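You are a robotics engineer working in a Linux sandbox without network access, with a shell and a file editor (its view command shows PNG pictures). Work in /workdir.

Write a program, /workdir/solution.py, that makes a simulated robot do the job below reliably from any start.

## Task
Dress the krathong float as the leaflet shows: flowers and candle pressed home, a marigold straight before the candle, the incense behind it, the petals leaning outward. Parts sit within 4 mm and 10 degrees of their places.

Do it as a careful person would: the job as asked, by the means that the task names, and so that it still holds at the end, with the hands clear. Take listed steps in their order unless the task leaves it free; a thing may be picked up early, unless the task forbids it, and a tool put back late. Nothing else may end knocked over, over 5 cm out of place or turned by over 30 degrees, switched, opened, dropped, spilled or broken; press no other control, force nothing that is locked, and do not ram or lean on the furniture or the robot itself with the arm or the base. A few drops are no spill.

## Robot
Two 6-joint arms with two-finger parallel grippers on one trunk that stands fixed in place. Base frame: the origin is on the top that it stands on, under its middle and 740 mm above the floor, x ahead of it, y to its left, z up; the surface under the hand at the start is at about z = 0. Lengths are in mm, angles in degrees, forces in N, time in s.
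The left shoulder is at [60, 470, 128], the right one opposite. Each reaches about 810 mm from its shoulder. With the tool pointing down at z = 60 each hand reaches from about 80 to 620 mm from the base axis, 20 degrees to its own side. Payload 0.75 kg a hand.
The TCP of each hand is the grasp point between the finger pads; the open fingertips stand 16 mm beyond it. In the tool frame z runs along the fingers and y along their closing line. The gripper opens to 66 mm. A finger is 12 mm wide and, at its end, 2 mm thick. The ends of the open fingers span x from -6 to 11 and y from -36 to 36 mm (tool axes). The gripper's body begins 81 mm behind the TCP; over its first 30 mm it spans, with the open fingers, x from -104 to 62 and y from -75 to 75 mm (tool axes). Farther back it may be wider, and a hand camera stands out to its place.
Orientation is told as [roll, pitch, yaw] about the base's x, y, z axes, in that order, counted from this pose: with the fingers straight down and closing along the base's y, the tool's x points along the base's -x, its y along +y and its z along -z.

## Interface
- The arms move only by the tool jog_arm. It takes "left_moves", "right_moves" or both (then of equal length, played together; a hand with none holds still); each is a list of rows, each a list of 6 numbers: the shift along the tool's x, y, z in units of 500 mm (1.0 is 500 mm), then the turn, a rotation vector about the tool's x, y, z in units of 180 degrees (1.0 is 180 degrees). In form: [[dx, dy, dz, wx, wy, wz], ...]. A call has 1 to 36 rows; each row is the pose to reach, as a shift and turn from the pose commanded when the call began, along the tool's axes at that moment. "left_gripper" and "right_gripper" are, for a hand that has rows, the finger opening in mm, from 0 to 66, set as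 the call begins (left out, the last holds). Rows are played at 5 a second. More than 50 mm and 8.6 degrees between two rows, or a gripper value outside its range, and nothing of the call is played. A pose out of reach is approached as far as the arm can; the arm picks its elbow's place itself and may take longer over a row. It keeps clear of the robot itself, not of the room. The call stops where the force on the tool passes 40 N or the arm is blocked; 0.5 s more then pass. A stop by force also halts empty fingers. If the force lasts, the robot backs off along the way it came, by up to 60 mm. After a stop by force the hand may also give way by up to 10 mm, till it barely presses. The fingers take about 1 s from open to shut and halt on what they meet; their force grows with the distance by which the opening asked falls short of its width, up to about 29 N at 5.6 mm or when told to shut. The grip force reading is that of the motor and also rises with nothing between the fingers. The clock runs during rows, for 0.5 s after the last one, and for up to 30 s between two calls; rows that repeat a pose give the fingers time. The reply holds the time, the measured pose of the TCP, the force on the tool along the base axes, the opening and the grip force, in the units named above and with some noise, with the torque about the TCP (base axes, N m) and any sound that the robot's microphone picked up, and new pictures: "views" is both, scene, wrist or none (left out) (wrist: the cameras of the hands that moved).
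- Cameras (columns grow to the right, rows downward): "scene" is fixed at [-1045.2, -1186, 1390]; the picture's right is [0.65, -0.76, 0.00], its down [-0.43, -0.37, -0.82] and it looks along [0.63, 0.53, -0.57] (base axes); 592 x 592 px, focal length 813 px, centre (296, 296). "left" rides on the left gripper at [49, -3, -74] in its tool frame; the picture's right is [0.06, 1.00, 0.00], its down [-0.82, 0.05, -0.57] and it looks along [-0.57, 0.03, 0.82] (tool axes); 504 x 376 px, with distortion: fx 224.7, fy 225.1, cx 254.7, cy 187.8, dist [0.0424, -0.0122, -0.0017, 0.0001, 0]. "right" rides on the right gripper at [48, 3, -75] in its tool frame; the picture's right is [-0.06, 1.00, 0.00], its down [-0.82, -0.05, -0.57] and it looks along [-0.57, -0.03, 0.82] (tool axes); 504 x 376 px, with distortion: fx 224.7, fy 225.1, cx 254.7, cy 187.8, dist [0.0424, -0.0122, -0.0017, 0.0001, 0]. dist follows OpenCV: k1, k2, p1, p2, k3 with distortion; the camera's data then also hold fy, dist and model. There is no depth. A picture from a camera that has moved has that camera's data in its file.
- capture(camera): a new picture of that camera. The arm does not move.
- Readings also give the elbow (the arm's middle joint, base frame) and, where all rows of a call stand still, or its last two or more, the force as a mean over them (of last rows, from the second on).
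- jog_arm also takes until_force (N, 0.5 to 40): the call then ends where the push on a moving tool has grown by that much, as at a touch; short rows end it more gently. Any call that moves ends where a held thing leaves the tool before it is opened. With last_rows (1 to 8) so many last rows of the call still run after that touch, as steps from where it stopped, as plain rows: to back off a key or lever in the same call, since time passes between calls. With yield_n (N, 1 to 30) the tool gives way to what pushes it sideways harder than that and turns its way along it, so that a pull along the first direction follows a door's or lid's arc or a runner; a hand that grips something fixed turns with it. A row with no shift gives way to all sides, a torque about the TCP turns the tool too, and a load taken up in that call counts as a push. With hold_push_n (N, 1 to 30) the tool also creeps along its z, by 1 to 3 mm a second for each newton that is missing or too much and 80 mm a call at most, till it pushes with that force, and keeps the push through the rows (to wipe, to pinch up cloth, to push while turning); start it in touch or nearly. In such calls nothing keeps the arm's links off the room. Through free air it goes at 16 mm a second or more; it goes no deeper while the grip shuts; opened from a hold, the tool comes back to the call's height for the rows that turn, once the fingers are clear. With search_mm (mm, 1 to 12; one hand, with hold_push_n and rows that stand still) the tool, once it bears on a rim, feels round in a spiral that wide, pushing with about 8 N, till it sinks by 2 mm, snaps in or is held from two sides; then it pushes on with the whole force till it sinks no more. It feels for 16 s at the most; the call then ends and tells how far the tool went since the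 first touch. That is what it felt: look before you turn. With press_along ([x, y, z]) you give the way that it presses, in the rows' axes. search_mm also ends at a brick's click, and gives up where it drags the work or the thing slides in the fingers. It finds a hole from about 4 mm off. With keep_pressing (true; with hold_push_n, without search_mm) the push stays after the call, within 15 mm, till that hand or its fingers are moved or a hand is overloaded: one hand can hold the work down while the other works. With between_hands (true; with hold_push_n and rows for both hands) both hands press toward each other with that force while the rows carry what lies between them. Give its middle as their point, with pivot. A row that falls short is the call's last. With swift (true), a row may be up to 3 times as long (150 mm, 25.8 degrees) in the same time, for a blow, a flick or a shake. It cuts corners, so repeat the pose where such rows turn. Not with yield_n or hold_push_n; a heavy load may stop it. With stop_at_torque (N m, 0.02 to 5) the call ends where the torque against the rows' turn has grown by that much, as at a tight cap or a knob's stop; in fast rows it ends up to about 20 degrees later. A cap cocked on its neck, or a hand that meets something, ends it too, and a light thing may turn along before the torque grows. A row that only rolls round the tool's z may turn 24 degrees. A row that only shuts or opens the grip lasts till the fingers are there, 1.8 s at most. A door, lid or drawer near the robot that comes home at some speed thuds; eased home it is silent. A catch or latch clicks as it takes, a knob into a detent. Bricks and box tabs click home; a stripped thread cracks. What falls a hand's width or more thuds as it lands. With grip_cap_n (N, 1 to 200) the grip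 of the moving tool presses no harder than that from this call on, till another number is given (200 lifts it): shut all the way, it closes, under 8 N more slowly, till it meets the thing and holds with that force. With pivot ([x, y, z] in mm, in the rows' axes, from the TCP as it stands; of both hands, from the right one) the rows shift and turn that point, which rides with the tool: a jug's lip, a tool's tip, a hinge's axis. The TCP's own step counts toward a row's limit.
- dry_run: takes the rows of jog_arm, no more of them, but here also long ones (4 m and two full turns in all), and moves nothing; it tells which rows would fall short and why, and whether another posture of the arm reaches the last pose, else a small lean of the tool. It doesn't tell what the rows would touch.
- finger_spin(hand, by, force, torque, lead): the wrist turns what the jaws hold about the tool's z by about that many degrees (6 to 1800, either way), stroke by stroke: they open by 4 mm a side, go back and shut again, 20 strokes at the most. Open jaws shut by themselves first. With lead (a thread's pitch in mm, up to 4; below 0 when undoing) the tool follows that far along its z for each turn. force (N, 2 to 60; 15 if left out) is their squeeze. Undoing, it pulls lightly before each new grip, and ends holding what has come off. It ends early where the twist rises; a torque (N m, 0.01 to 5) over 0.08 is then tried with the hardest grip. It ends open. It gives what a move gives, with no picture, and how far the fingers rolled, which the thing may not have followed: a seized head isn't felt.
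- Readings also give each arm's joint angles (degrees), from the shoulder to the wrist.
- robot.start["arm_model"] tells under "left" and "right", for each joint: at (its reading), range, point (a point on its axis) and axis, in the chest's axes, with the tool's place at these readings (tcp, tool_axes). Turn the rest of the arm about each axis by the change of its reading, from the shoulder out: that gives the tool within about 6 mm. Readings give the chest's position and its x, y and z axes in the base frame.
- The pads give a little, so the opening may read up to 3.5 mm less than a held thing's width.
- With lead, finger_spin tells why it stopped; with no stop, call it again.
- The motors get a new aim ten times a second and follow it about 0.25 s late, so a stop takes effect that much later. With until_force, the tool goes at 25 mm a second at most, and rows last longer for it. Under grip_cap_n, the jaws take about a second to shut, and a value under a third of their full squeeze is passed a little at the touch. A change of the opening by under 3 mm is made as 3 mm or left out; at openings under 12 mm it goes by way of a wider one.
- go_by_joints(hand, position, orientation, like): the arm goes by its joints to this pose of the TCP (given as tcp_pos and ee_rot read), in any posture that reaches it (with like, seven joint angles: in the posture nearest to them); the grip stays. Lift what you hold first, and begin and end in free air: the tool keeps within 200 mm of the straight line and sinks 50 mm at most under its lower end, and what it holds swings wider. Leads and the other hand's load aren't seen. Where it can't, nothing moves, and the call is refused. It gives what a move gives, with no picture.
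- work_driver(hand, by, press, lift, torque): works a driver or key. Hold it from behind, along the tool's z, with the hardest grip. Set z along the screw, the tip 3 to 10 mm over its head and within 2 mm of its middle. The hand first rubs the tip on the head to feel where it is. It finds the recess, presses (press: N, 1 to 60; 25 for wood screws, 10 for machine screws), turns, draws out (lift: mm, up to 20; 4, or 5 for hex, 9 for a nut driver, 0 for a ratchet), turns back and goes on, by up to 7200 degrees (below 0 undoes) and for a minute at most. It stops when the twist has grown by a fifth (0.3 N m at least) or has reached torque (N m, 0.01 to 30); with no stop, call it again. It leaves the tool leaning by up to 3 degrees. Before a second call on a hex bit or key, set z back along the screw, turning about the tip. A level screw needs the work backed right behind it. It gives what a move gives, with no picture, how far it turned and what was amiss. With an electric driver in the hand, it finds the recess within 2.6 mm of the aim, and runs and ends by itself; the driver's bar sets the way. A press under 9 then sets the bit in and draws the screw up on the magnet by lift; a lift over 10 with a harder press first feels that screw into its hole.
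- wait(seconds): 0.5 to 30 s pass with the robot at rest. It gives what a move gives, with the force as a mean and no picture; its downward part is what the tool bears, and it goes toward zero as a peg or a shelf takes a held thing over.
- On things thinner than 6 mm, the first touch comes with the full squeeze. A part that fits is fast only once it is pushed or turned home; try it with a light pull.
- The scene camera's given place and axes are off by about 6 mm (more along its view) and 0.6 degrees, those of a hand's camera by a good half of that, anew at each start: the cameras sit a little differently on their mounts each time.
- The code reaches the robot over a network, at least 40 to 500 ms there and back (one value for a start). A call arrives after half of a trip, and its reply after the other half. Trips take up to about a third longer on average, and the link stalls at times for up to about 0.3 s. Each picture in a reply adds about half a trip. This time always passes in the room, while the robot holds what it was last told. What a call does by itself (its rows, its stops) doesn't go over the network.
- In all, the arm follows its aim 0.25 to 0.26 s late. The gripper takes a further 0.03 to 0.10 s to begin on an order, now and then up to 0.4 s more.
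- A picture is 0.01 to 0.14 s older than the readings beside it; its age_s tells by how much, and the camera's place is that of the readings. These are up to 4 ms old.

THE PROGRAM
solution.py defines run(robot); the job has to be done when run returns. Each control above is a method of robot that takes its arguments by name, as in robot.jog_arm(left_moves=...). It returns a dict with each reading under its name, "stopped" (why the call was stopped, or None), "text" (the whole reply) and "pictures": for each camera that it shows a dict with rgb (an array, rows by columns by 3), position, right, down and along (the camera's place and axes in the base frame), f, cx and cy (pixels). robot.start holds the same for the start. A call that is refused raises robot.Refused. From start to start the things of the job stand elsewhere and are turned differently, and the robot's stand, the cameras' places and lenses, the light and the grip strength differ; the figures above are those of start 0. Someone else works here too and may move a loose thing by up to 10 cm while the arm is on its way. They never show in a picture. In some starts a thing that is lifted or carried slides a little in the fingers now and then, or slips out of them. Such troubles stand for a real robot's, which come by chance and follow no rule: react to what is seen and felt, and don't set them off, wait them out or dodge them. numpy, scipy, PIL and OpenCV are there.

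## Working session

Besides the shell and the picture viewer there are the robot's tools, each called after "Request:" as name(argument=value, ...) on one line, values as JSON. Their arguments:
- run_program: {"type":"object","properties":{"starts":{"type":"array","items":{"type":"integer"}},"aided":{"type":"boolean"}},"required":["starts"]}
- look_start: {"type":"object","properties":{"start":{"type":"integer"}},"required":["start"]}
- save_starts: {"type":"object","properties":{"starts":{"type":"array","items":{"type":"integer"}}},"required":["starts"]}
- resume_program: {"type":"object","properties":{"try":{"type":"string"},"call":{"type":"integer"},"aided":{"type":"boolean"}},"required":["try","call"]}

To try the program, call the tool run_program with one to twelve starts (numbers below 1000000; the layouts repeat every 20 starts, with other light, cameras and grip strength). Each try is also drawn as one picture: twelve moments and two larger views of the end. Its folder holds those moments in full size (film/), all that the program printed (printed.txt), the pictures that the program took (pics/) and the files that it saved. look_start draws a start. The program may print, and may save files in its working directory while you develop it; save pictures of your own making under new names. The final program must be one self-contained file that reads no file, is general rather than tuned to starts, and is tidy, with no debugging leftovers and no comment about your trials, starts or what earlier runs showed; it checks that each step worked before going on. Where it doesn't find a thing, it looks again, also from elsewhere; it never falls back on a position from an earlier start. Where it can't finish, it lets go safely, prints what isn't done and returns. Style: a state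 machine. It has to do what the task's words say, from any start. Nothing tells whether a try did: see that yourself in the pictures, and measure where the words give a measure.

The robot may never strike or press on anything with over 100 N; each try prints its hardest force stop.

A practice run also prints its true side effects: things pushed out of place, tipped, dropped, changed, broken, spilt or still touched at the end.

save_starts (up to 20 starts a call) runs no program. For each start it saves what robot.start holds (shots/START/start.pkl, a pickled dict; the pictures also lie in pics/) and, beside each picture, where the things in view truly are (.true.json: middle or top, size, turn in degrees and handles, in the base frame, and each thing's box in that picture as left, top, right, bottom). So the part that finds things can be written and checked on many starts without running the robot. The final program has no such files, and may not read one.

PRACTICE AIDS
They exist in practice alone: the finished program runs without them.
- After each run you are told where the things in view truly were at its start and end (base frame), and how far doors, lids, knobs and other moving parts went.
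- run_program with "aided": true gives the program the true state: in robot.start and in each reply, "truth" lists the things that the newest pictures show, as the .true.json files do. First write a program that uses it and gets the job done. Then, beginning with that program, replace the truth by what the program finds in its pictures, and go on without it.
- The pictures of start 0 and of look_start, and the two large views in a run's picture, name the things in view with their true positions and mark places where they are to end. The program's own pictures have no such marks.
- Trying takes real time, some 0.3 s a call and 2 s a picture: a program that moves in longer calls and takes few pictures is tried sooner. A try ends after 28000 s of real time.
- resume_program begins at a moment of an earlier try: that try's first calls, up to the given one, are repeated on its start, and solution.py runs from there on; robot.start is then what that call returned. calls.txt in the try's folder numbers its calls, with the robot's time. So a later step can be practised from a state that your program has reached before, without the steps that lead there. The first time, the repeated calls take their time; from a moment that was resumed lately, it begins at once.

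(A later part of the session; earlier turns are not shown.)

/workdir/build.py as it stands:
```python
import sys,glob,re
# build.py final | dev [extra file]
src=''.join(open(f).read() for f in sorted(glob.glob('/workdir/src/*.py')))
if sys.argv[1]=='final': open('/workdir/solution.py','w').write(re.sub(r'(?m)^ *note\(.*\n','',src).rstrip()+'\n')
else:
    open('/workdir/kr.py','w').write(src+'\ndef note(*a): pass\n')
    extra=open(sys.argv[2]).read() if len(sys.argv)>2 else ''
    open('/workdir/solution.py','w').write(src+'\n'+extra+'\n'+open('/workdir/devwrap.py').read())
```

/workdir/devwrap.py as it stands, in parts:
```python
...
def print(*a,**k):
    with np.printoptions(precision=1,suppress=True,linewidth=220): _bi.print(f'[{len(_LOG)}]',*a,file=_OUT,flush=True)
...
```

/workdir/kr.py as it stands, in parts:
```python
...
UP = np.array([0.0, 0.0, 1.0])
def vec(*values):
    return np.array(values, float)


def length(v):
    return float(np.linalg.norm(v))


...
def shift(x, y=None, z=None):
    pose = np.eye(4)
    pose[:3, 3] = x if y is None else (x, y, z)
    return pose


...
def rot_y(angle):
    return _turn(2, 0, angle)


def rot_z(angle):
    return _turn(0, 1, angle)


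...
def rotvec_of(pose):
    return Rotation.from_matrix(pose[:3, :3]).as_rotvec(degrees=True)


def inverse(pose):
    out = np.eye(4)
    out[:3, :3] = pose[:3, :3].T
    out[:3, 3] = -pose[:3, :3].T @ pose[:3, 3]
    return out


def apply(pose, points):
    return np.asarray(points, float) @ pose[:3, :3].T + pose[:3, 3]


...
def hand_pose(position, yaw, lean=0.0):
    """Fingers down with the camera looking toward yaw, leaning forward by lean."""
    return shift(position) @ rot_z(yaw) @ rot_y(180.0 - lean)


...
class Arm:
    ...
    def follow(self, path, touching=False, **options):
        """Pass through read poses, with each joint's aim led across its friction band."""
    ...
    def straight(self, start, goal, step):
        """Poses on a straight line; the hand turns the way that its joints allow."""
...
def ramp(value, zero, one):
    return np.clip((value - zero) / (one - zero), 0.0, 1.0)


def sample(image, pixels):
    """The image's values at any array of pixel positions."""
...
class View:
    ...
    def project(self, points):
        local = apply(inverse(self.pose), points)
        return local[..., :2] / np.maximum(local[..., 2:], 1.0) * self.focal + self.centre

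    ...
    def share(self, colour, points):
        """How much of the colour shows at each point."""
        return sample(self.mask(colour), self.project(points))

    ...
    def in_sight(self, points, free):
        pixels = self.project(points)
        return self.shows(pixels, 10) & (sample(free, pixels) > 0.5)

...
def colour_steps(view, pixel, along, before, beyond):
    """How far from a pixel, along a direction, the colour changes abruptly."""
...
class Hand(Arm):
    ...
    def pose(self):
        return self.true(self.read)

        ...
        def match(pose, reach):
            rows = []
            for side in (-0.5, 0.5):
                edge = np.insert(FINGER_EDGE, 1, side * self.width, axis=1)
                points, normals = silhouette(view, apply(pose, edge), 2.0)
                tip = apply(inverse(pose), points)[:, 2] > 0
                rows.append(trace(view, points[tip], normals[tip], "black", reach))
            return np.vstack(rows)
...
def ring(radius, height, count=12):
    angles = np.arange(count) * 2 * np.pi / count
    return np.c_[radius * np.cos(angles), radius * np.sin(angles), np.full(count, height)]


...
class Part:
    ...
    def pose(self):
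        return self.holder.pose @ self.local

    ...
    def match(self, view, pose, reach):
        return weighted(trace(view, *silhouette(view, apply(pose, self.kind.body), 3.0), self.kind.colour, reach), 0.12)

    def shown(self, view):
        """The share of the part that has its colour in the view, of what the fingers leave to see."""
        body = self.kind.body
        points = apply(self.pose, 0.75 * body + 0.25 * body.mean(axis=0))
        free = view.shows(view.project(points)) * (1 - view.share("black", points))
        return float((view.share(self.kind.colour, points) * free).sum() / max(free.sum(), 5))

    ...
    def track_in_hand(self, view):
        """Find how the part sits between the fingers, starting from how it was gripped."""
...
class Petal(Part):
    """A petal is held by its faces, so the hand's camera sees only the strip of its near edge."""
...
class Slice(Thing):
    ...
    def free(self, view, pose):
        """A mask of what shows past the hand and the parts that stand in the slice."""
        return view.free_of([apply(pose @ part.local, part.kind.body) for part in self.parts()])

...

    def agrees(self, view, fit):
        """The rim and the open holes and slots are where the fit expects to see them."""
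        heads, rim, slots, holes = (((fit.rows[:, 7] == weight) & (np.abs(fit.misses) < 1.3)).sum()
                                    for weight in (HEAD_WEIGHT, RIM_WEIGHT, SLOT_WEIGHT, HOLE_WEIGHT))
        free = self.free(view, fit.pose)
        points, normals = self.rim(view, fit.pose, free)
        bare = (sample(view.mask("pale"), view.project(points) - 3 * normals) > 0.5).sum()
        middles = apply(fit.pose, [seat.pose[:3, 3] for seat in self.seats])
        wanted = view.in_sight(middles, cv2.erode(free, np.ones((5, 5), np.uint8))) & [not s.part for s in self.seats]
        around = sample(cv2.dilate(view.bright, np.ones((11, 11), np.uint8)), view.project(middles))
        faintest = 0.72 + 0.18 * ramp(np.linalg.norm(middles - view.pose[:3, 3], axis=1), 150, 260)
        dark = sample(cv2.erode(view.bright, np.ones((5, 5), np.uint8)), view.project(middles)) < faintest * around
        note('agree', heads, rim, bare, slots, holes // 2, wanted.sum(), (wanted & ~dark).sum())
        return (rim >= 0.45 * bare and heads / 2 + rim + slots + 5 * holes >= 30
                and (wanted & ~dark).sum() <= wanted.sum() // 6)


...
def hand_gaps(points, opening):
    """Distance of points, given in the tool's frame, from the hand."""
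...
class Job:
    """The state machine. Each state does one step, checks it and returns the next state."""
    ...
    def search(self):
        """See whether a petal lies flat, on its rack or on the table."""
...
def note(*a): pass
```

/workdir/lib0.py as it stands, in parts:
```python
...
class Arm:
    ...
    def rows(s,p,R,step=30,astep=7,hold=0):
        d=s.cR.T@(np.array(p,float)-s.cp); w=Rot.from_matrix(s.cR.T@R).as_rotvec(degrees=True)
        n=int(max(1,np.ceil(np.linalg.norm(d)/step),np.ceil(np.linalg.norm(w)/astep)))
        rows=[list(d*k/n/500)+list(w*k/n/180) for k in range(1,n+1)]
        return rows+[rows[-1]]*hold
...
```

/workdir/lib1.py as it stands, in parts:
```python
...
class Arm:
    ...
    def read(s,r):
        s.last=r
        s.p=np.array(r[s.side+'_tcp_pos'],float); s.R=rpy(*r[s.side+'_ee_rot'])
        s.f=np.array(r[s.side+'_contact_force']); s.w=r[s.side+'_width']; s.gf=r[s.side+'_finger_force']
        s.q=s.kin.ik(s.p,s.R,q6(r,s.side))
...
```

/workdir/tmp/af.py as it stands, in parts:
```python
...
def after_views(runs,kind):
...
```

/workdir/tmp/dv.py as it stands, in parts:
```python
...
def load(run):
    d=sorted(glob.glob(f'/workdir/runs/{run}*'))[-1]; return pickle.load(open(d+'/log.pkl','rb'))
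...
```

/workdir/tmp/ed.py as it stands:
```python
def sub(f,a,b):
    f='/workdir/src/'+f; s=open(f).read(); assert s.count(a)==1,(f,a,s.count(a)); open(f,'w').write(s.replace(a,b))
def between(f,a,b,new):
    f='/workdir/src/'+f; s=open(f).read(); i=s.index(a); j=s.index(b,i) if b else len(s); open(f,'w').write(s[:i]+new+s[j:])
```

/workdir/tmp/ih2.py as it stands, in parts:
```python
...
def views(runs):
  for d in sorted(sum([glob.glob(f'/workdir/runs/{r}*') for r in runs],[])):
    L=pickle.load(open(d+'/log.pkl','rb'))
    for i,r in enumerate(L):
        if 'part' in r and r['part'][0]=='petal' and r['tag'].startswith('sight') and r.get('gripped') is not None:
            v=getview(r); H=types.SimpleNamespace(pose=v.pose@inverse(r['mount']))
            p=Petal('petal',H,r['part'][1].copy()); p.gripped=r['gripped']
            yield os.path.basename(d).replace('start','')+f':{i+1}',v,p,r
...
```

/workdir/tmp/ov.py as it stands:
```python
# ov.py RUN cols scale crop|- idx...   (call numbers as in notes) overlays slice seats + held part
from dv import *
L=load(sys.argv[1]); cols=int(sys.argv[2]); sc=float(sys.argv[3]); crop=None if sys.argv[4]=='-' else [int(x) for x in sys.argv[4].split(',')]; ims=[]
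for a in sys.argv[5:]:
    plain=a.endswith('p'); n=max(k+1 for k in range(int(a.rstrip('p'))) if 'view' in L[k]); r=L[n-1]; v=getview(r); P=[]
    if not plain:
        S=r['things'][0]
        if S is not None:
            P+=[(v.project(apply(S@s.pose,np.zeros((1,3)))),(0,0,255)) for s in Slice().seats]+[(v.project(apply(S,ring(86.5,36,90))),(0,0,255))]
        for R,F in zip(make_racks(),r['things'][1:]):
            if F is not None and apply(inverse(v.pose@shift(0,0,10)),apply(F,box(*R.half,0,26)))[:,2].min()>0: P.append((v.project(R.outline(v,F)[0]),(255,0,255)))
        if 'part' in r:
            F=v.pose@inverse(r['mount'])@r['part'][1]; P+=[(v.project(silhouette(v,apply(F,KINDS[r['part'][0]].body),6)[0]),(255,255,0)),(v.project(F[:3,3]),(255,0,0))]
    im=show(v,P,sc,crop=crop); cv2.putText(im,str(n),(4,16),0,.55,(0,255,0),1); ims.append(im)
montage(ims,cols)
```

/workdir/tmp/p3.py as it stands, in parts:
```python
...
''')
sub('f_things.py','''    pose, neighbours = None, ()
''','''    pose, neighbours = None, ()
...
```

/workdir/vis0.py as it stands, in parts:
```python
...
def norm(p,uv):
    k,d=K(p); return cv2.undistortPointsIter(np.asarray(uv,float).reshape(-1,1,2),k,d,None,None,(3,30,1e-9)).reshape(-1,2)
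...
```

View /workdir/tmp/a.jpg

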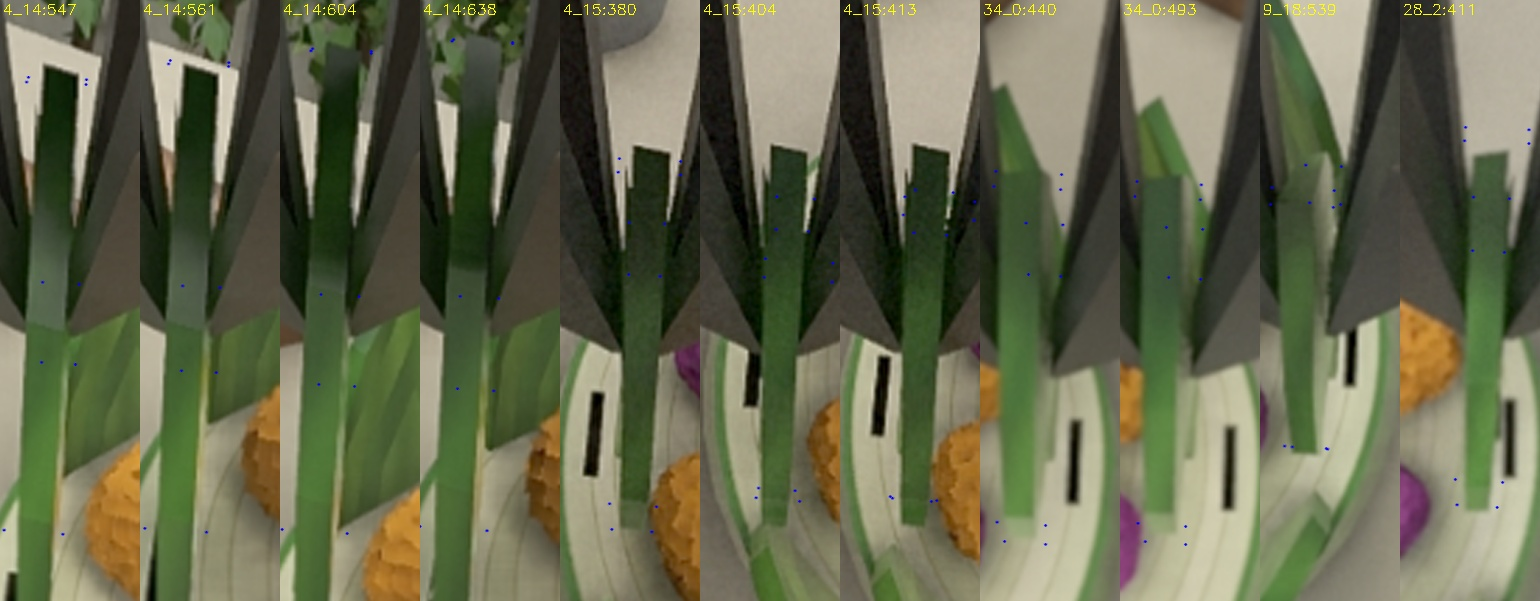

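```bash
cd /workdir/tmp && cp ../kr.py kr_old.py && python - <<'E'
from ed import *
between('c_vision.py','def colour_steps','def trace_pin','''def colour_steps(view, pixel, along, before, beyond):
    """Where the colour changes abruptly along a direction: rows of distance from a pixel and strength over 1."""
    steps = np.arange(-before - 2.5, beyond + 2.6, 0.5)
    band = pixel + steps[:, None, None] * along + np.arange(-2.5, 3)[:, None] * along[::-1] * vec(1, -1)
    colours = cv2.GaussianBlur(sample(view.rgb, band).mean(axis=1), (1, 7), 1.0)
    change = np.linalg.norm(colours[4:] - colours[:-4], axis=1)
    strength = 10 * change / (np.linalg.norm(colours[2:-2], axis=1) + 0.15)
    found = []
    for k in range(3, len(change) - 3):
        if strength[k] > 1 and change[k - 3:k + 4].argmax() == 3:
            finer = 0.25 * (change[k + 1] - change[k - 1]) / (2 * change[k] - change[k - 1] - change[k + 1])
            found.append((steps[k + 2] + finer, strength[k]))
    return found


''')
between('e_parts.py','''        upper = colour_steps(view, apex''',None,'''        band, rows, expected = (base - widest) @ down, [], 0.0
        upper = colour_steps(view, apex, -down, 28, 45)
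        if upper:
            least = min(2.0, 0.3 * max(strength for _, strength in upper))
            rise, strength = next(step for step in upper if step[1] >= least)
            trust = ramp(strength, 0.8, 4)
            expected = -0.45 * rise * trust
            rows.append([*points[2], *down, *(apex - rise * down), 2.0 * trust ** 2])
        lower = colour_steps(view, widest, down, 28, max(band, 0) + 20)
        readings = [[(1, step)] for step in lower]
        if band > 4:
            readings += [[(0, step)] for step in lower]
            readings += [[(1, a), (0, b)] for a in lower for b in lower if abs(b[0] - a[0] - band) < 2.5 + band / 10]

        def merit(marks):
            mark, (distance, _) = marks[0]
            passed = sum(np.log(strength) for other, strength in lower if other < distance)
            return (sum(0.5 + np.log(strength) for _, (_, strength) in marks) - passed
                    - np.log1p(((distance - band * (1 - mark) - expected) / 5) ** 2))
        if not readings:
            return None
        for rank, (mark, (distance, _)) in enumerate(max(readings, key=merit)):
            rows.append([*points[mark], *down, *(widest + distance * down), 5.0 / (1 + rank)])
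        return np.array(rows)


''')
E
python ../build.py dev; cat > ih3.py <<'E'
from ih2 import *
import kr_old, kr
V=[]
for name,v,p,r in views(sys.argv[1:]):
    n=int(name.split(':')[1]); V.append((name,n,v,p,r))
groups=[]; last=None
for name,n,v,p,r in V:
    key=name.split(':')[0]
    if 'carry' in r['tag'] and (last is None or last[0]!=key or r['filled']!=last[1]): groups.append((name,p.gripped.copy(),[]))
    last=(key,r['filled'])
    g=groups[-1]; res=[]
    for M in (kr_old,kr):
        q=M.Petal('petal',p.holder,g[1].copy()); q.gripped=g[1]; ok=q.track_in_hand(v)
        res.append((inverse(g[1])@q.local)[1:3,3] if ok else vec(np.nan,np.nan))
    g[2].append(res)
so=[];sn=[]
for name,_,res in groups:
    a=np.array(res); o,n=a[:,0],a[:,1]
    if len(a)<2: continue
    sp=lambda x: np.nanmax(np.linalg.norm(x-np.nanmedian(x,0),axis=1)) if np.isfinite(x).any() else 9
    so.append(sp(o)); sn.append(sp(n))
    if sp(n)>1.2 or np.isnan(n).any() or length(np.nanmedian(o,0)-np.nanmedian(n,0))>1.2: print(name,'old',round(sp(o),1),np.nanmedian(o,0),'new',' '.join(f'{x[0]:.1f},{x[1]:.1f}' for x in n[:10]))
print(len(so),np.percentile(so,[50,80,90,95]),np.percentile(sn,[50,80,90,95]))
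E
python -W ignore ih3.py 027 028 029 033 034
```

```text
bash:  7584 Killed                     python -W ignore ih3.py 027 028 029 033 034
```

```bash
cd /workdir/tmp && python - <<'E'
s=open('ih3.py').read()
s=s.replace("""V=[]
for name,v,p,r in views(sys.argv[1:]):
    n=int(name.split(':')[1]); V.append((name,n,v,p,r))
""","").replace("for name,n,v,p,r in V:","for name,v,p,r in views(sys.argv[1:]):")
open('ih3.py','w').write(s)
E
free -g | head -2; python -W ignore ih3.py 027 028 029 033 034
```

```text
               total        used        free      shared  buff/cache   available
Mem:               3           0           3           0           0           3
027_3:456 old 1.2 [2.  0.3] new 2.0,0.6 2.0,0.4 0.6,1.3
028_7:519 old 1.4 [2.2 0.7] new 3.1,1.8 2.2,0.7 2.2,0.6 2.3,0.7 2.2,0.7
029_13:549 old 3.4 [0.3 0.8] new 0.2,0.8 0.3,0.8 1.3,-1.0
029_18:537 old 0.0 [-0.9 -0.7] new -1.8,0.5 -1.8,0.5 -1.9,0.7
033_19:84 old 0.2 [6.8 7.5] new 4.7,2.1 -0.6,7.7 6.8,7.5
034_0:440 old 4.7 [-1.4  4.9] new 0.4,2.4 0.4,2.8 0.5,2.2 -0.5,4.1 -0.8,3.1
034_0:493 old 1.2 [1.9 0.5] new 2.1,1.8 1.4,1.8 1.4,2.0
034_10:519 old 4.3 [ 4.5 -2.7] new 2.0,-0.9 1.9,-1.0 1.9,-1.0 1.0,-0.1 1.0,-0.2
034_14:454 old 0.1 [ 0.9 -0.7] new 0.7,-0.5 0.9,-0.7 0.4,1.0
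034_14:547 old 9 [nan nan] new -0.7,1.3 -0.7,1.3 -0.8,1.3 -0.5,1.4 -0.6,1.3 -0.4,1.8 2.0,1.8 -0.3,1.8 -0.3,1.8 -0.3,1.8
034_15:380 old 10.4 [-0.8  0.3] new 0.1,0.9 0.1,0.8 0.1,1.1 0.0,1.2 0.1,1.1 0.3,3.0 -0.7,1.3 -0.5,1.8 -0.5,1.3 -0.5,1.8
034_15:581 old 0.2 [-1.5  1.3] new -0.2,0.5 -0.2,0.6 -0.2,0.4
034_19:525 old 1.6 [1.8 0.5] new 2.7,1.8 1.7,0.3 1.8,0.5
034_19:609 old 1.8 [-1.  -5.1] new -0.0,-3.6 -1.0,-5.1 -1.0,-5.1
034_9:389 old 1.7 [-0.4 -3.2] new -0.4,-3.2 0.5,-1.8 -0.5,-3.4
152 [0.1 0.3 1.  2.5] [0.1 0.3 1.  1.6]
```

```bash
cd /workdir/tmp && sed -i 's/sum(0.5 + np.log(strength)/sum(0.8 + np.log(strength)/' ../src/e_parts.py && grep "pick cost\|TROUBLE" ../runs/034_start15/notes.txt | tail -20 | grep -v TROUBLE | cut -c1-130; python - <<'E'
from dv import *
for run,ns in (('034_start15',(598,605,612,620,627)),('034_start14',(534,))):
    L=load(run)
    for n in ns:
        r=L[n-1]; t=r['text']; print(n,r['tag'],len(r['kw']['left_moves']),r['left_tcp_pos'],r['left_joint angles'],r['left_contact_force'],[x for x in t.split('\n') if 'reach' in x])
S=pickle.load(open('/workdir/runs/034_start15/start.pkl','rb')); print(S['arm_model']['left']['range'])
L=load('034_start15')
print([(i+1,r['tag'],np.round(r['left_contact_force']).tolist()) for i,r in enumerate(L) if 'left_contact_force' in r and i>340 and length(r['left_contact_force'])>17])
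E
```

```text
[552] petal pick cost 0.05 [210.8 322.2   8. ] [-59.  -24.9 147.7  15.5  52.4  16. ] 61.18
[572] petal pick cost 0.51 [260.8 416.8   8. ] [ -33.9  -24.8  148.5   21.7   55.7 -143.6] 61.39
[595] petal pick cost 1.46 [202.8 411.8   8. ] [ -55.9  -23.9  150.8   23.7   71.  -166.2] 61.58
[602] petal pick cost 1.96 [204.2 411.4   8. ] [ -55.6  -23.6  150.5   23.8   70.8 -166. ] 61.58
[609] petal pick cost 2.4 [204.5 411.9   8. ] [-49.1 -33.9 154.4  20.   63.6  23.5] 60.98
[616] petal pick cost 2.41 [204.1 410.4   8. ] [ -55.7  -23.3  150.4   23.6   70.9 -166.4] 61.58
[624] petal pick cost 2.74 [205.6 412.1   8. ] [-36.6 -43.7 158.   11.1  56.3  41.5] 61.18
[631] petal pick cost 2.93 [204.4 409.9   8. ] [ -55.9  -23.4  150.4   23.8   70.7 -166. ] 61.58
[638] petal pick cost 3.24 [204.8 411.8   8. ] [-37.  -43.9 158.1  11.1  56.4  41.2] 61.18
[645] petal pick cost 3.37 [204.  408.9   8. ] [ -56.1  -23.1  150.2   23.6   70.9 -166.5] 61.58
[653] petal pick cost 3.74 [205.5 412.    8. ] [-36.7 -43.7 158.   11.1  56.3  41.4] 61.18
598 go<pick 5 [184.9, 409.2, 86.5] [56.5, -26.7, 0.0, 148.4, -21.3, 76.1, 162.0] [0.3, -1.6, 1.9] ["left hand out of reach, approached as far as the arm can: row 5 (row 5: the arm would meet the robot's body; short by 8.0 mm and 0.0 degrees)"]
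605 go<pick 5 [186.1, 408.3, 84.7] [55.9, -25.9, 0.0, 148.2, -21.2, 75.6, 161.9] [-0.4, -1.5, 2.5] ["left hand out of reach, approached as far as the arm can: row 5 (row 5: the arm would meet the robot's body; short by 6.0 mm and 0.0 degrees)"]
612 go<pick 5 [180.1, 406.2, 94.9] [51.9, -38.6, 0.0, 150.7, -16.8, 72.5, -26.3] [0.7, -1.2, 2.2] ["left hand out of reach, approached as far as the arm can: row 4 (row 4: the arm would meet the robot's body; short by 10.0 mm and 0.0 degrees)"]
620 go<pick 4 [184.2, 409.7, 86.9] [55.9, -26.6, 0.0, 148.1, -20.9, 76.5, 161.5] [-0.7, -0.6, 3.0] ["left hand out of reach, approached as far as the arm can: row 4 (row 4: the arm would meet the robot's body; short by 11.0 mm and 0.0 degrees)"]
627 go<pick 5 [183.5, 404.4, 89.9] [39.8, -47.7, 0.0, 155.0, -9.2, 63.7, -42.8] [-1.3, -0.2, 2.4] ["left hand out of reach, approached as far as the arm can: row 4 (row 4: the arm would meet the robot's body; short by 3.0 mm and 0.0 degrees)"]
534 go<pick 5 [191.5, 431.6, 86.6] [-5.8, -45.7, 0.0, 155.4, 16.4, 65.9, -124.2] [1.0, 2.2, 2.6] ["left hand out of reach, approached as far as the arm can: row 5 (row 5: the arm would meet the robot's body; short by 10.0 mm and 0.0 degrees)"]
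[[-175.0, 175.0], [-104.0, 70.0], [0.0, 0.0], [2.0, 178.0], [-175.0, 175.0], [-105.0, 126.0], [-175.0, 175.0]]
[]
```

```bash
cd /workdir && cat > tmp/exp_body.py <<'E'
import re as _re
def run(robot):
    job=Job(robot); h=job.hands['left']; out=[]
    rows=lambda poses:[np.r_[s[:3,3]/500,rotvec_of(s)/180].tolist() for s in [inverse(h.command)@p for p in poses]]
    sh=h.shoulder*vec(1,1,0)
    for yaw0 in (-90,0,90,170):
        h.follow(h.straight(h.read,hand_pose(sh+vec(230,-110,260),yaw0-25),25))
        for hd in (-75,-50,-25,0):
            for z in (50,75,100,130):
                for yaw in (yaw0,yaw0+45) if yaw0<170 else (165,):
                    if abs(yaw)>166: continue
                    for tilt in (0,-20):
                        d=apply(rot_z(hd),vec(1,0,0))
                        def P(r,z): return shift(sh+r*d+z*UP)@rot_z(hd)@rot_y(-tilt)@hand_pose(np.zeros(3),yaw)
                        r=robot.dry_run(left_moves=rows([P(250,200),P(230,z),P(60,z)]))
                        out.append((hd,z,yaw,tilt,r['text'],P(60,z)))
                        if len(out)<3: print(r['text'],{k:v for k,v in r.items() if k not in('text','pictures')})
    _pk.dump(out,open('body.pkl','wb'))
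E
python build.py dev tmp/exp_body.py
```

```text
(no output)
```

Request:
run_program(starts=[7], aided=true)

```text
start 7: the program ran to its end; ended at 33 s after 228 calls; force stops 0; side effects: none; picture: runs/035_start7/film.png
truly, at the start (base frame, mm): banana trunk slice middle [326.0, 93.0, 18.0], turned 166.0 degrees; folded leaf petal middle [258.0, 414.0, 50.0], turned -105.0 degrees; folded leaf petal middle [314.0, 399.0, 50.0], turned -105.0 degrees; folded leaf petal middle [291.0, 312.0, 50.0], turned -105.0 degrees; folded leaf petal middle [370.0, 384.0, 50.0], turned -105.0 degrees; folded leaf petal middle [347.0, 297.0, 50.0], turned -105.0 degrees; folded leaf petal middle [426.0, 369.0, 50.0], turned -105.0 degrees; folded leaf petal middle [403.0, 282.0, 50.0], turned -105.0 degrees; incense stick middle [335.0, -301.0, 74.0], turned -69.0 degrees; incense stick middle [381.0, -283.0, 74.0], turned -69.0 degrees; marigold flower middle [271.0, -130.0, 28.0], turned -85.0 degrees; globe amaranth flower middle [275.0, -185.0, 27.0], turned -85.0 degrees; marigold flower middle [326.0, -126.0, 28.0], turned -85.0 degrees; globe amaranth flower middle [330.0, -181.0, 27.0], turned -85.0 degrees; marigold flower middle [380.0, -121.0, 28.0], turned -85.0 degrees; globe amaranth flower middle [385.0, -176.0, 27.0], turned -85.0 degrees
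truly, at the end (base frame, mm): banana trunk slice middle [326.0, 93.0, 18.0], turned 166.0 degrees; folded leaf petal middle [258.0, 414.0, 50.0], turned -105.0 degrees; folded leaf petal middle [314.0, 399.0, 50.0], turned -105.0 degrees; folded leaf petal middle [291.0, 312.0, 50.0], turned -105.0 degrees; folded leaf petal middle [370.0, 384.0, 50.0], turned -105.0 degrees; folded leaf petal middle [347.0, 297.0, 50.0], turned -105.0 degrees; folded leaf petal middle [426.0, 369.0, 50.0], turned -105.0 degrees; folded leaf petal middle [403.0, 282.0, 50.0], turned -105.0 degrees; incense stick middle [335.0, -301.0, 74.0], turned -69.0 degrees; incense stick middle [381.0, -283.0, 74.0], turned -69.0 degrees; marigold flower middle [271.0, -130.0, 28.0], turned -85.0 degrees; globe amaranth flower middle [275.0, -185.0, 27.0], turned -85.0 degrees; marigold flower middle [326.0, -126.0, 28.0], turned -85.0 degrees; globe amaranth flower middle [330.0, -181.0, 27.0], turned -85.0 degrees; marigold flower middle [380.0, -121.0, 28.0], turned -85.0 degrees; globe amaranth flower middle [385.0, -176.0, 27.0], turned -85.0 degrees
0, 50.0]}, {'name': 'globe amaranth flower', 'centre': [385.0, -176.0, 27.0], 'size': [22.0, 22.0, 42.0], 'yaw': -85.0, 'tilt': 0, 'foot_top_z': [6.0, 48.0]}]}
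```

```bash
cd /workdir/tmp && python - <<'E'
import pickle,re
from dv import *
O=pickle.load(open('/workdir/runs/035_start7/body.pkl','rb'))
print(O[0][4][:700]); T={}
for hd,z,yaw,tilt,t,P in O:
    m=re.search(r'row 3[^;]*?: ([^;]*); short by ([\d.]+) mm and ([\d.]+)',t)
    T.setdefault((tilt,yaw),[]).append((f'{60+float(m[2]):.0f}'+('' if 'body' in m[1] else '?')) if m else '-')
print('heading -75,-50,-25,0 x z 50,75,100,130')
for k in sorted(T): print(k,' | '.join(' '.join(f'{x:>4}' for x in T[k][i:i+4]) for i in range(0,16,4)))
E
```

```text
left hand would fall short: row 3 (row 3: the arm would meet the robot's body; short by 100.0 mm and 0.0 degrees; no clear posture reaches the last pose from here)
heading -75,-50,-25,0 x z 50,75,100,130
(-20, -90)  145  141  102   68 |  154  153  102   68 |  156  153  103   69 |  150  147  103   68
(-20, -45)  141  138  100   72 |  142  142  101   69 |  149  149   99   64 |  146  145  102   65
(-20, 0)  119  118  117    - |  124  125  110    - |  123  124  112    - |  122  125  119    -
(-20, 45)  141  139   96   72 |  149  149   95   71 |  145  145  101   69 |  149  146   98   69
(-20, 90)  145  140  104   68 |  154  153  102   68 |  156  153  103   68 |  149  145  103   68
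(-20, 135)  140  136  116   72 |  139  135   98   69 |  149  144   94   64 |  144  140   97    -
(-20, 165)  122  120  118    - |  115  116  109    - |  126  127  107    - |  123  125  110    -
(0, -90)  160  148  136   90 |  170  159  147   91 |  171  158  149   92 |  168  155  144   94
(0, -45)  158  146  134   89 |  154  147  137   88 |  164  153  143   88 |  161  149  126   89
(0, 0)  122  117  113    - |  126  124  119    - |  125  122  118    - |  127  124  120    -
(0, 45)  157  145  134   85 |  165  153  143   85 |  158  149  139   84 |  164  152  142   86
(0, 90)  160  149  136   92 |  170  159  147   92 |  170  158  149   92 |  168  155  143   94
(0, 135)  158  145  130   84 |  157  143  131   83 |  165  150  137   83 |  161  147  116   83
(0, 165)  137  126  114   64 |  135  121  109   64 |  139  129  120    - |  137  128  119    -
```

```bash
cd /workdir/tmp && cat > body.py <<'E'
import pickle,re
from dv import *
O=pickle.load(open('/workdir/runs/035_start7/body.pkl','rb')); D=[]; sh=vec(60,470,0)
for hd,z,yaw,tilt,t,P in O:
    m=re.search(r'row 3[^;]*?: ([^;]*); short by ([\d.]+) mm and ([\d.]+)',t)
    if m and z<=100: D.append((shift(apply(rot_z(hd),vec(float(m[2]),0,0))-sh)@P,hd,z,yaw,tilt))
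def f(p):
    H,a,b,r1,r2,c,d,r3=p; out=[]
    for P,*_ in D:
        S=apply(P,[[0,a,-b],[0,-a,-b],[0,0,0],[c,0,-d]]); S[:,2]=np.maximum(S[:,2]-H,0)
        out.append((np.linalg.norm(S,axis=1)-vec(r1,r1,r2,r3)).min())
    return np.array(out)
for H in (60,100,140):
    s=least_squares(f,[H,60,90,110,115,50,90,100],loss='soft_l1',f_scale=3); e=f(s.x); print(s.x,np.percentile(e,[0,5,50,95,100]))
def g(R,H,R2):
    F=np.vstack([ring(R,z,60) for z in np.arange(40,H+1,10)]+[ring(R2,H+dz,40) for dz in (25,50)])
    return np.array([hand_gaps(apply(inverse(P),F),28).min() for P,*_ in D])
best=sorted((round(g(R,H,R2).std(),1),R,H,R2,round(g(R,H,R2).mean(),1)) for R in (50,70,85) for H in (80,100,120,140) for R2 in (10,40,60))[:4]; print(best)
for k in (1,2,3,4):
    print({v:round(e[[d[k]==v for d in D]].mean(),1) for v in sorted({d[k] for d in D})})
E
python body.py
```

```text
[ 35.6  37.   27.2 140.4 126.7  51.7  88.2 102.4] [-12.7 -11.8  -0.    9.5  14.7]
[ 32.9  37.2  25.6 140.6 127.8  42.1  90.1  93.4] [-12.4 -11.5  -0.1   9.7  14.5]
[ 33.8 -36.9  26.8 141.  127.3  15.2  16.5  78.6] [-12.4 -11.3  -0.    9.7  14.6]
[(np.float64(12.1), 85, 80, 60, np.float64(27.6)), (np.float64(12.2), 85, 80, 40, np.float64(31.4)), (np.float64(12.6), 85, 80, 10, np.float64(32.0)), (np.float64(12.9), 85, 140, 10, np.float64(12.4))]
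{-75: np.float64(-2.5), -50: np.float64(-0.0), -25: np.float64(2.0), 0: np.float64(0.1)}
{50: np.float64(-1.8), 75: np.float64(2.5), 100: np.float64(-0.9)}
{-90: np.float64(-3.0), -45: np.float64(1.8), 0: np.float64(1.4), 45: np.float64(2.7), 90: np.float64(-3.2), 135: np.float64(-0.1), 165: np.float64(-0.3)}
{-20: np.float64(-0.9), 0: np.float64(0.7)}
```

```bash
cd /workdir/tmp && python - <<'E'
from dv import *
L=load('034_start15')
print({k for r in L for t in r.get('truth',[]) for k in t})
print([(i+1,r['tag'][:12],round(length(r['left_contact_force'])),r['left_width']) for i,r in enumerate(L) if 'left_contact_force' in r and i>340 and length(r['left_contact_force'])>11.5])
print([(i+1,x) for i,r in enumerate(L) for x in r['text'].split('\n') if 'heard' in x and i>340])
E
grep "entered\|sunk\|press" ../runs/034_start15/notes.txt | awk -F'[][]' '$2>=378 && $2<=470' | cut -c1-110; sed -i 's/F),28)/F),66)/; s/for R in (50,70,85) for H in (80,100,120,140)/for R in (70,85,100) for H in (60,80,100,120)/' body.py; python body.py | sed -n 4p
```

```text
{'tilt', 'foot_top_z', 'centre', 'name', 'size', 'yaw'}
[(360, 'go<align', 12, 4.9), (370, 'go<release', 14, 25.9), (388, 'go<sink', 12, 4.9), (389, 'go<sink', 15, 4.9), (400, 'go<sink', 13, 4.9), (439, 'lean_on<ente', 13, 4.9), (449, 'creep<enter', 12, 4.6), (450, 'lean_on<ente', 14, 4.9), (482, 'bear<press', 12, 4.9), (483, 'bear<press', 16, 4.6), (486, 'go<release', 12, 26.2)]
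[]
[387] entered [-0.1  2.8 -6.7] [-1.4  6.9 -1.4]
[388] sunk -8.48 [ 1.2 -6.9  9.2] 4.9
[389] sunk -9.54 [-0.2 -2.7 15.1] 4.9
[399] entered [ 1.  -0.8 -3.6] [ 0.  -2.3  6.1]
[400] sunk -4.2 [-0.7 -4.2 11.8] 4.9
[409] entered [ 1.4 -1.4  0.5] [-1.3  7.4  5.4]
[420] entered [0.5 1.1 0.1] [-1.4  7.3  7.2]
[430] entered [ 0.5 -0.4 -0.3] [-2.   6.8  4.7]
[439] entered [ 0.2 -3.2  3.5] [-2. -2. 13.]
[450] entered [-1.5 -0.8  4.2] [-3.   5.8 12.1]
[459] entered [ 0.9 -0.5  1.7] [-2.3  3.8  6.8]
[468] entered [ 1.9 -0.1  0.2] [-3.   6.   4.6]
[(np.float64(4.7), 100, 80, 60, np.float64(11.4)), (np.float64(4.8), 100, 80, 40, np.float64(13.1)), (np.float64(5.1), 85, 60, 10, np.float64(32.8)), (np.float64(5.2), 100, 80, 10, np.float64(13.3))]
```

```bash
cd /workdir/tmp && python - <<'E'
from dv import *
L=load('034_start15'); last=None
for i in range(590,656):
    r=L[i]
    if r['call']=='capture':
        t=[(np.round(t['centre'],1).tolist(),t['yaw'],t['tilt']) for t in r['truth'] if 'petal' in t['name'] and t['centre'][1]>380]
        if t and t!=last: print(i+1,t); last=t
print(' '.join(f"{i+1}:{r['tag'].split('<')[-1][:4]}:{length(r['left_contact_force']):.0f}:{r['left_width']:.0f}" for i,r in enumerate(L) if i>594 and 'left_width' in r and r['call']!='capture'))
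E
python ov.py 034_start15 4 0.8 - 597p 611p 626p 655p
```

```text
595 [([192.0, 408.0, 50.0], -84.0, 4)]
596:pick:2:29 598:pick:3:29 599:reco:3:29 600:reco:3:29 601:find:5:29 603:pick:2:29 605:pick:3:29 606:reco:4:29 607:reco:4:29 608:find:6:29 610:pick:3:29 612:pick:3:29 613:reco:3:29 614:reco:3:29 615:find:7:29 617:pick:2:29 619:pick:3:29 620:pick:3:29 621:reco:1:29 622:reco:5:29 623:find:6:29 625:pick:3:29 627:pick:3:29 628:reco:2:29 629:reco:3:29 630:find:6:29 632:pick:2:29 634:pick:3:29 635:reco:2:29 636:reco:5:29 637:find:5:29 639:pick:3:29 641:pick:2:29 642:reco:2:29 643:reco:4:29 644:find:6:29 646:pick:2:29 648:pick:2:29 649:pick:3:29 650:reco:3:29 651:reco:4:29 652:find:4:29 654:pick:3:29 656:pick:3:29 657:fini:4:29
(301, 1612, 3)
```

View /workdir/tmp/a.jpg

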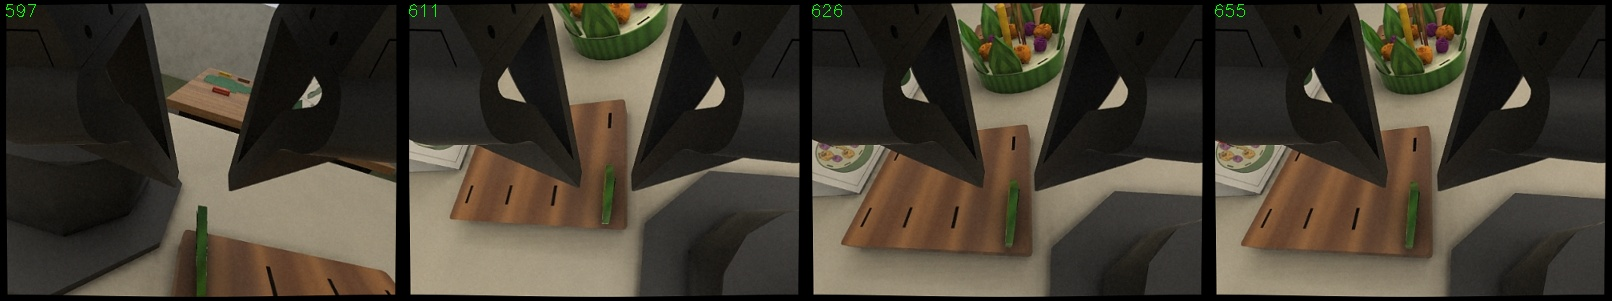

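```bash
cd /workdir/tmp && python - <<'E'
from dv import *
for run in ('034_start15','034_start14','034_start10','034_start9','034_start0','034_start19'):
    L=load(run); F=[(r['left_finger_force'],i+1,r['tag'][:14]) for i,r in enumerate(L) if 'left_finger_force' in r and r['left_width']<9]
    a=np.array([f[0] for f in F]); print(run,np.percentile(a,[5,50,95]),sorted(F)[-3:])
L=load('034_start15')
print(' '.join(f"{i+1}:{r['tag'].split('<')[1][:4]}:{np.round(r['left_contact_force']).astype(int).tolist()}:{np.round(r['left_ft_torque'],1).tolist()}".replace(' ','') for i,r in enumerate(L) if 'left_width' in r and r['left_width']<9 and length(r['left_contact_force'])>10))
E
grep "entered\|sunk\|press\|width" ../runs/034_start15/notes.txt | awk -F'[][]' '$2>=470 && $2<=490' | cut -c1-110; grep "width" ../runs/034_start15/notes.txt | tail -7
```

```text
034_start15 [17.3 18.3 19.2] [(19.6, 548, 'bear<press'), (19.7, 535, 'grip<pick'), (19.7, 579, 'go<draw_out')]
034_start14 [16.9 17.6 19.3] [(19.6, 473, 'go<draw_out'), (19.6, 482, 'lean_on<enter'), (19.6, 522, 'creep<align')]
034_start10 [17.  17.7 19.4] [(19.7, 392, 'creep<align'), (19.9, 398, 'bear<relax<rel'), (21.1, 534, 'go<sink')]
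034_start9 [16.8 17.6 19.2] [(19.3, 515, 'grip<pick'), (19.4, 542, 'creep<enter'), (19.6, 545, 'bear<relax<rel')]
034_start0 [15.  15.6 16.8] [(16.9, 490, 'grip<pick'), (16.9, 494, 'go<align'), (17.5, 496, 'creep<align')]
034_start19 [16.6 17.3 18.7] [(18.7, 594, 'creep<enter'), (18.8, 513, 'bear<relax<rel'), (19.1, 511, 'go<sink')]
358:carr:[-5,9,-2]:[-0.1,-0.1,-0.0] 360:alig:[6,-10,1]:[0.0,0.0,-0.1] 381:alig:[3,-11,0]:[0.0,0.1,-0.1] 388:sink:[1,-7,9]:[0.1,-0.1,0.0] 389:sink:[0,-3,15]:[0.3,0.0,-0.0] 392:alig:[4,-10,0]:[0.0,0.1,-0.0] 400:sink:[-1,-4,12]:[0.3,0.1,-0.0] 420:ente:[-1,7,7]:[-0.0,-0.0,0.0] 423:alig:[3,-10,0]:[0.0,0.1,-0.1] 433:alig:[4,-10,0]:[0.1,0.1,-0.1] 439:ente:[-2,-2,13]:[0.3,-0.1,0.0] 440:rela:[3,-10,2]:[0.1,0.0,-0.0] 449:ente:[-3,7,10]:[0.1,-0.2,0.0] 450:ente:[-3,6,12]:[0.0,-0.2,0.0] 453:alig:[3,-11,2]:[0.1,-0.0,-0.1] 473:alig:[3,-11,2]:[0.0,0.1,-0.1] 481:sink:[1,-4,9]:[0.2,0.0,-0.0] 482:pres:[3,-4,11]:[0.4,-0.1,-0.0] 483:pres:[3,0,15]:[0.4,-0.1,0.0] 484:rela:[-3,10,-2]:[-0.0,0.0,0.0] 548:pres:[-1,-1,10]:[-0.1,0.2,-0.0] 568:sink:[-1,-1,10]:[0.1,-0.1,-0.0]
[479] entered [-1.7  2.2 -3.8] [-1.7  6.4 -0.5]
[480] sunk -10.96 [-1.2  5.9  0.4] 4.6
[481] sunk -14.97 [ 1.  -4.5  9.3] 4.6
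[481] == press
[482] press 7 [  1.7  -2.2 -12.   -0.1   0.1   0.7] [ 2.8 -4.4 11.1] False -15.83
[483] press 11 [  2.4  -2.6 -12.7  -0.4   0.5   1. ] [ 3.1  0.  15.2] False -16.7
[356] width 4.9 [ 1.  -0.9 -1.8  0.7  0.9 -0.3]
[376] width 4.9 [ 0.1  0.3  0.5  1.2  0.7 -1. ]
[492] width 4.9 [ 0.6  1.  -0.8  1.   1.1 -1. ]
[515] width 4.9 [ 0.7  0.3 -0.5  1.4  1.1 -0.7]
[535] width 4.9 [-0.2 -0.2  1.   0.4  1.5 -0.1]
[557] width 4.9 [ 1.6 -0.4 -0.9  2.5 -0.  -1.2]
[578] width 4.9 [ 0.6  0.9  0.4  1.6  1.7 -1.2]
```

```bash
cd /workdir/tmp && python - <<'E'
import glob,re,numpy as np
S={}
for d in sorted(glob.glob('/workdir/runs/02[789]*')+glob.glob('/workdir/runs/034*')):
    kind=None; T=open(d+'/notes.txt').readlines()
    for i,l in enumerate(T):
        m=re.match(r'\[(\d+)\] (\w+) pick cost',l)
        if m: kind=m[2]
        if '== sink' in l:
            rows=[]
            for k in (1,2):
                if 'sunk' in T[i+k]:
                    x=re.findall(r'-?\d+\.?\d*',T[i+k]); rows.append((round(float(x[1])),round(float(x[4]))))
                else: break
            if rows: S.setdefault(kind,[]).append((d[14:].replace('start','')+':'+l.split(']')[0][1:],rows))
for k,v in S.items():
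    a=np.array([r[0] for _,r in v]); print(k,len(a),'stage1 depth',np.percentile(a[:,0],[0,5,50,90,100]),'force',np.percentile(a[:,1],[0,50,80,90,100]))
    print('  ',' '.join(f'{n}{r}'.replace(' ','') for n,r in v if r[0][1]>6 ))
E
```

```text
marigold 72 stage1 depth [-14.   -12.45 -11.    -9.    -7.  ] force [0.  2.5 3.  3.  4. ]
   
amaranth 72 stage1 depth [-15. -13. -11.  -9.  -7.] force [0. 2. 3. 3. 5.]
   
incense 55 stage1 depth [-16.  -14.3 -11.   -9.   -7. ] force [1. 2. 3. 3. 4.]
   
petal 152 stage1 depth [-15. -13. -11.  -9.  -4.] force [ 0.   2.5  3.   3.  21. ]
   034_10:525[(-4,19)] 034_10:533[(-6,21),(-16,19)] 034_15:387[(-8,9),(-10,15)] 034_15:399[(-4,12)]
candle 17 stage1 depth [-14.  -12.4 -11.  -10.   -8. ] force [-1.  2.  3.  3.  4.]
   
```

```bash
cd /workdir/tmp && python - <<'E'
from ed import *
sub('f_things.py','''    def agrees(self, view, fit):
        """The rim and''','''    def gapes(self, view, seat):
        """Whether a seat shows as a dark mark with bare slice all round it."""
        mouth, middle = apply(self.pose, seat.mouth), (self.pose @ seat.pose)[:3, 3]
        around = apply(self.pose @ seat.pose, ring(5.5, 0) * vec(1, 2.7 if seat.kind == "petal" else 1, 1))
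        inside = np.median(sample(view.bright, view.project(0.7 * middle + 0.3 * mouth)))
        note('gape', float(inside), float(view.share("pale", around).mean()))
        return inside < 0.45 and view.share("pale", around).mean() > 0.7

    def agrees(self, view, fit):
        """The rim and''')
E
python ../build.py dev; python - <<'E'
from af import *
import kr
for kind in ('petal','incense','marigold'):
  R=[];N=[]
  for name,v,p,ok in after_views(['034','033','029'],kind):
    kr.note=lambda *a: R.append([*a[1:],p.shown(v)]) if a[0]=='gape' else None
    S=p.holder; seat=[s for s in S.seats if s.part is p][0]; g=S.gapes(v,seat); N.append(name)
    if g: print(name,np.round(R[-1],2).tolist())
    for s in S.seats:
        if not s.part and s.kind==kind and v.in_sight((S.pose@s.pose)[None,:3,3],cv2.erode(S.free(v,S.pose),np.ones((25,25),np.uint8)))[0]:
            k=len(R); g=S.gapes(v,s); N.append('open')
  R=np.array(R); o=np.array(N)=='open'
  for m,t in ((o,'open'),(~o,'filled')):
    if m.any(): print(kind,t,m.sum(),np.percentile(R[m,0],[0,10,50,90,100]).round(2).tolist(),np.percentile(R[m,1],[0,10,50,90,100]).round(2).tolist())
E
```

```text
034_start10:540 [0.09, 1.0, 0.13]
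petal open 39 [0.06, 0.07, 0.08, 0.13, 0.5] [0.58, 0.6, 0.7, 1.0, 1.0]
petal filled 96 [0.09, 0.55, 0.72, 0.9, 1.03] [0.18, 0.34, 0.49, 0.62, 1.0]
029_start12:308 [0.35, 0.85, 0.8]
029_start13:331 [0.32, 0.75, 0.41]
029_start13:355 [0.28, 0.92, 0.82]
029_start13:379 [0.3, 0.88, 0.78]
029_start16:353 [0.34, 0.85, 0.89]
029_start17:312 [0.33, 0.85, 0.64]
029_start17:337 [0.33, 0.87, 0.74]
029_start18:292 [0.34, 0.92, 0.27]
029_start18:318 [0.25, 0.92, 0.73]
029_start18:345 [0.25, 0.9, 0.88]
029_start7:361 [0.37, 0.86, 0.38]
029_start7:386 [0.39, 0.77, 0.84]
029_start7:429 [0.34, 0.87, 0.42]
034_start0:289 [0.3, 0.92, 0.47]
034_start0:312 [0.2, 0.92, 0.43]
034_start0:356 [0.25, 0.92, 0.64]
034_start14:298 [0.29, 0.88, 0.57]
034_start14:322 [0.35, 0.92, 0.76]
034_start14:356 [0.3, 0.87, 0.33]
034_start15:291 [0.34, 0.85, 0.72]
034_start15:314 [0.25, 0.92, 0.58]
034_start15:338 [0.27, 0.92, 0.43]
034_start19:324 [0.37, 0.9, 0.32]
034_start19:359 [0.34, 0.89, 0.66]
034_start19:383 [0.33, 0.83, 0.5]
incense open 3 [0.12, 0.14, 0.21, 0.27, 0.29] [1.0, 1.0, 1.0, 1.0, 1.0]
incense filled 36 [0.0, 0.21, 0.3, 0.37, 0.42] [0.24, 0.39, 0.85, 0.92, 0.92]
marigold open 13 [0.09, 0.1, 0.32, 0.8, 0.87] [1.0, 1.0, 1.0, 1.0, 1.0]
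marigold filled 48 [0.49, 0.62, 0.75, 0.93, 1.15] [0.0, 0.0, 0.0, 0.0, 0.0]
```

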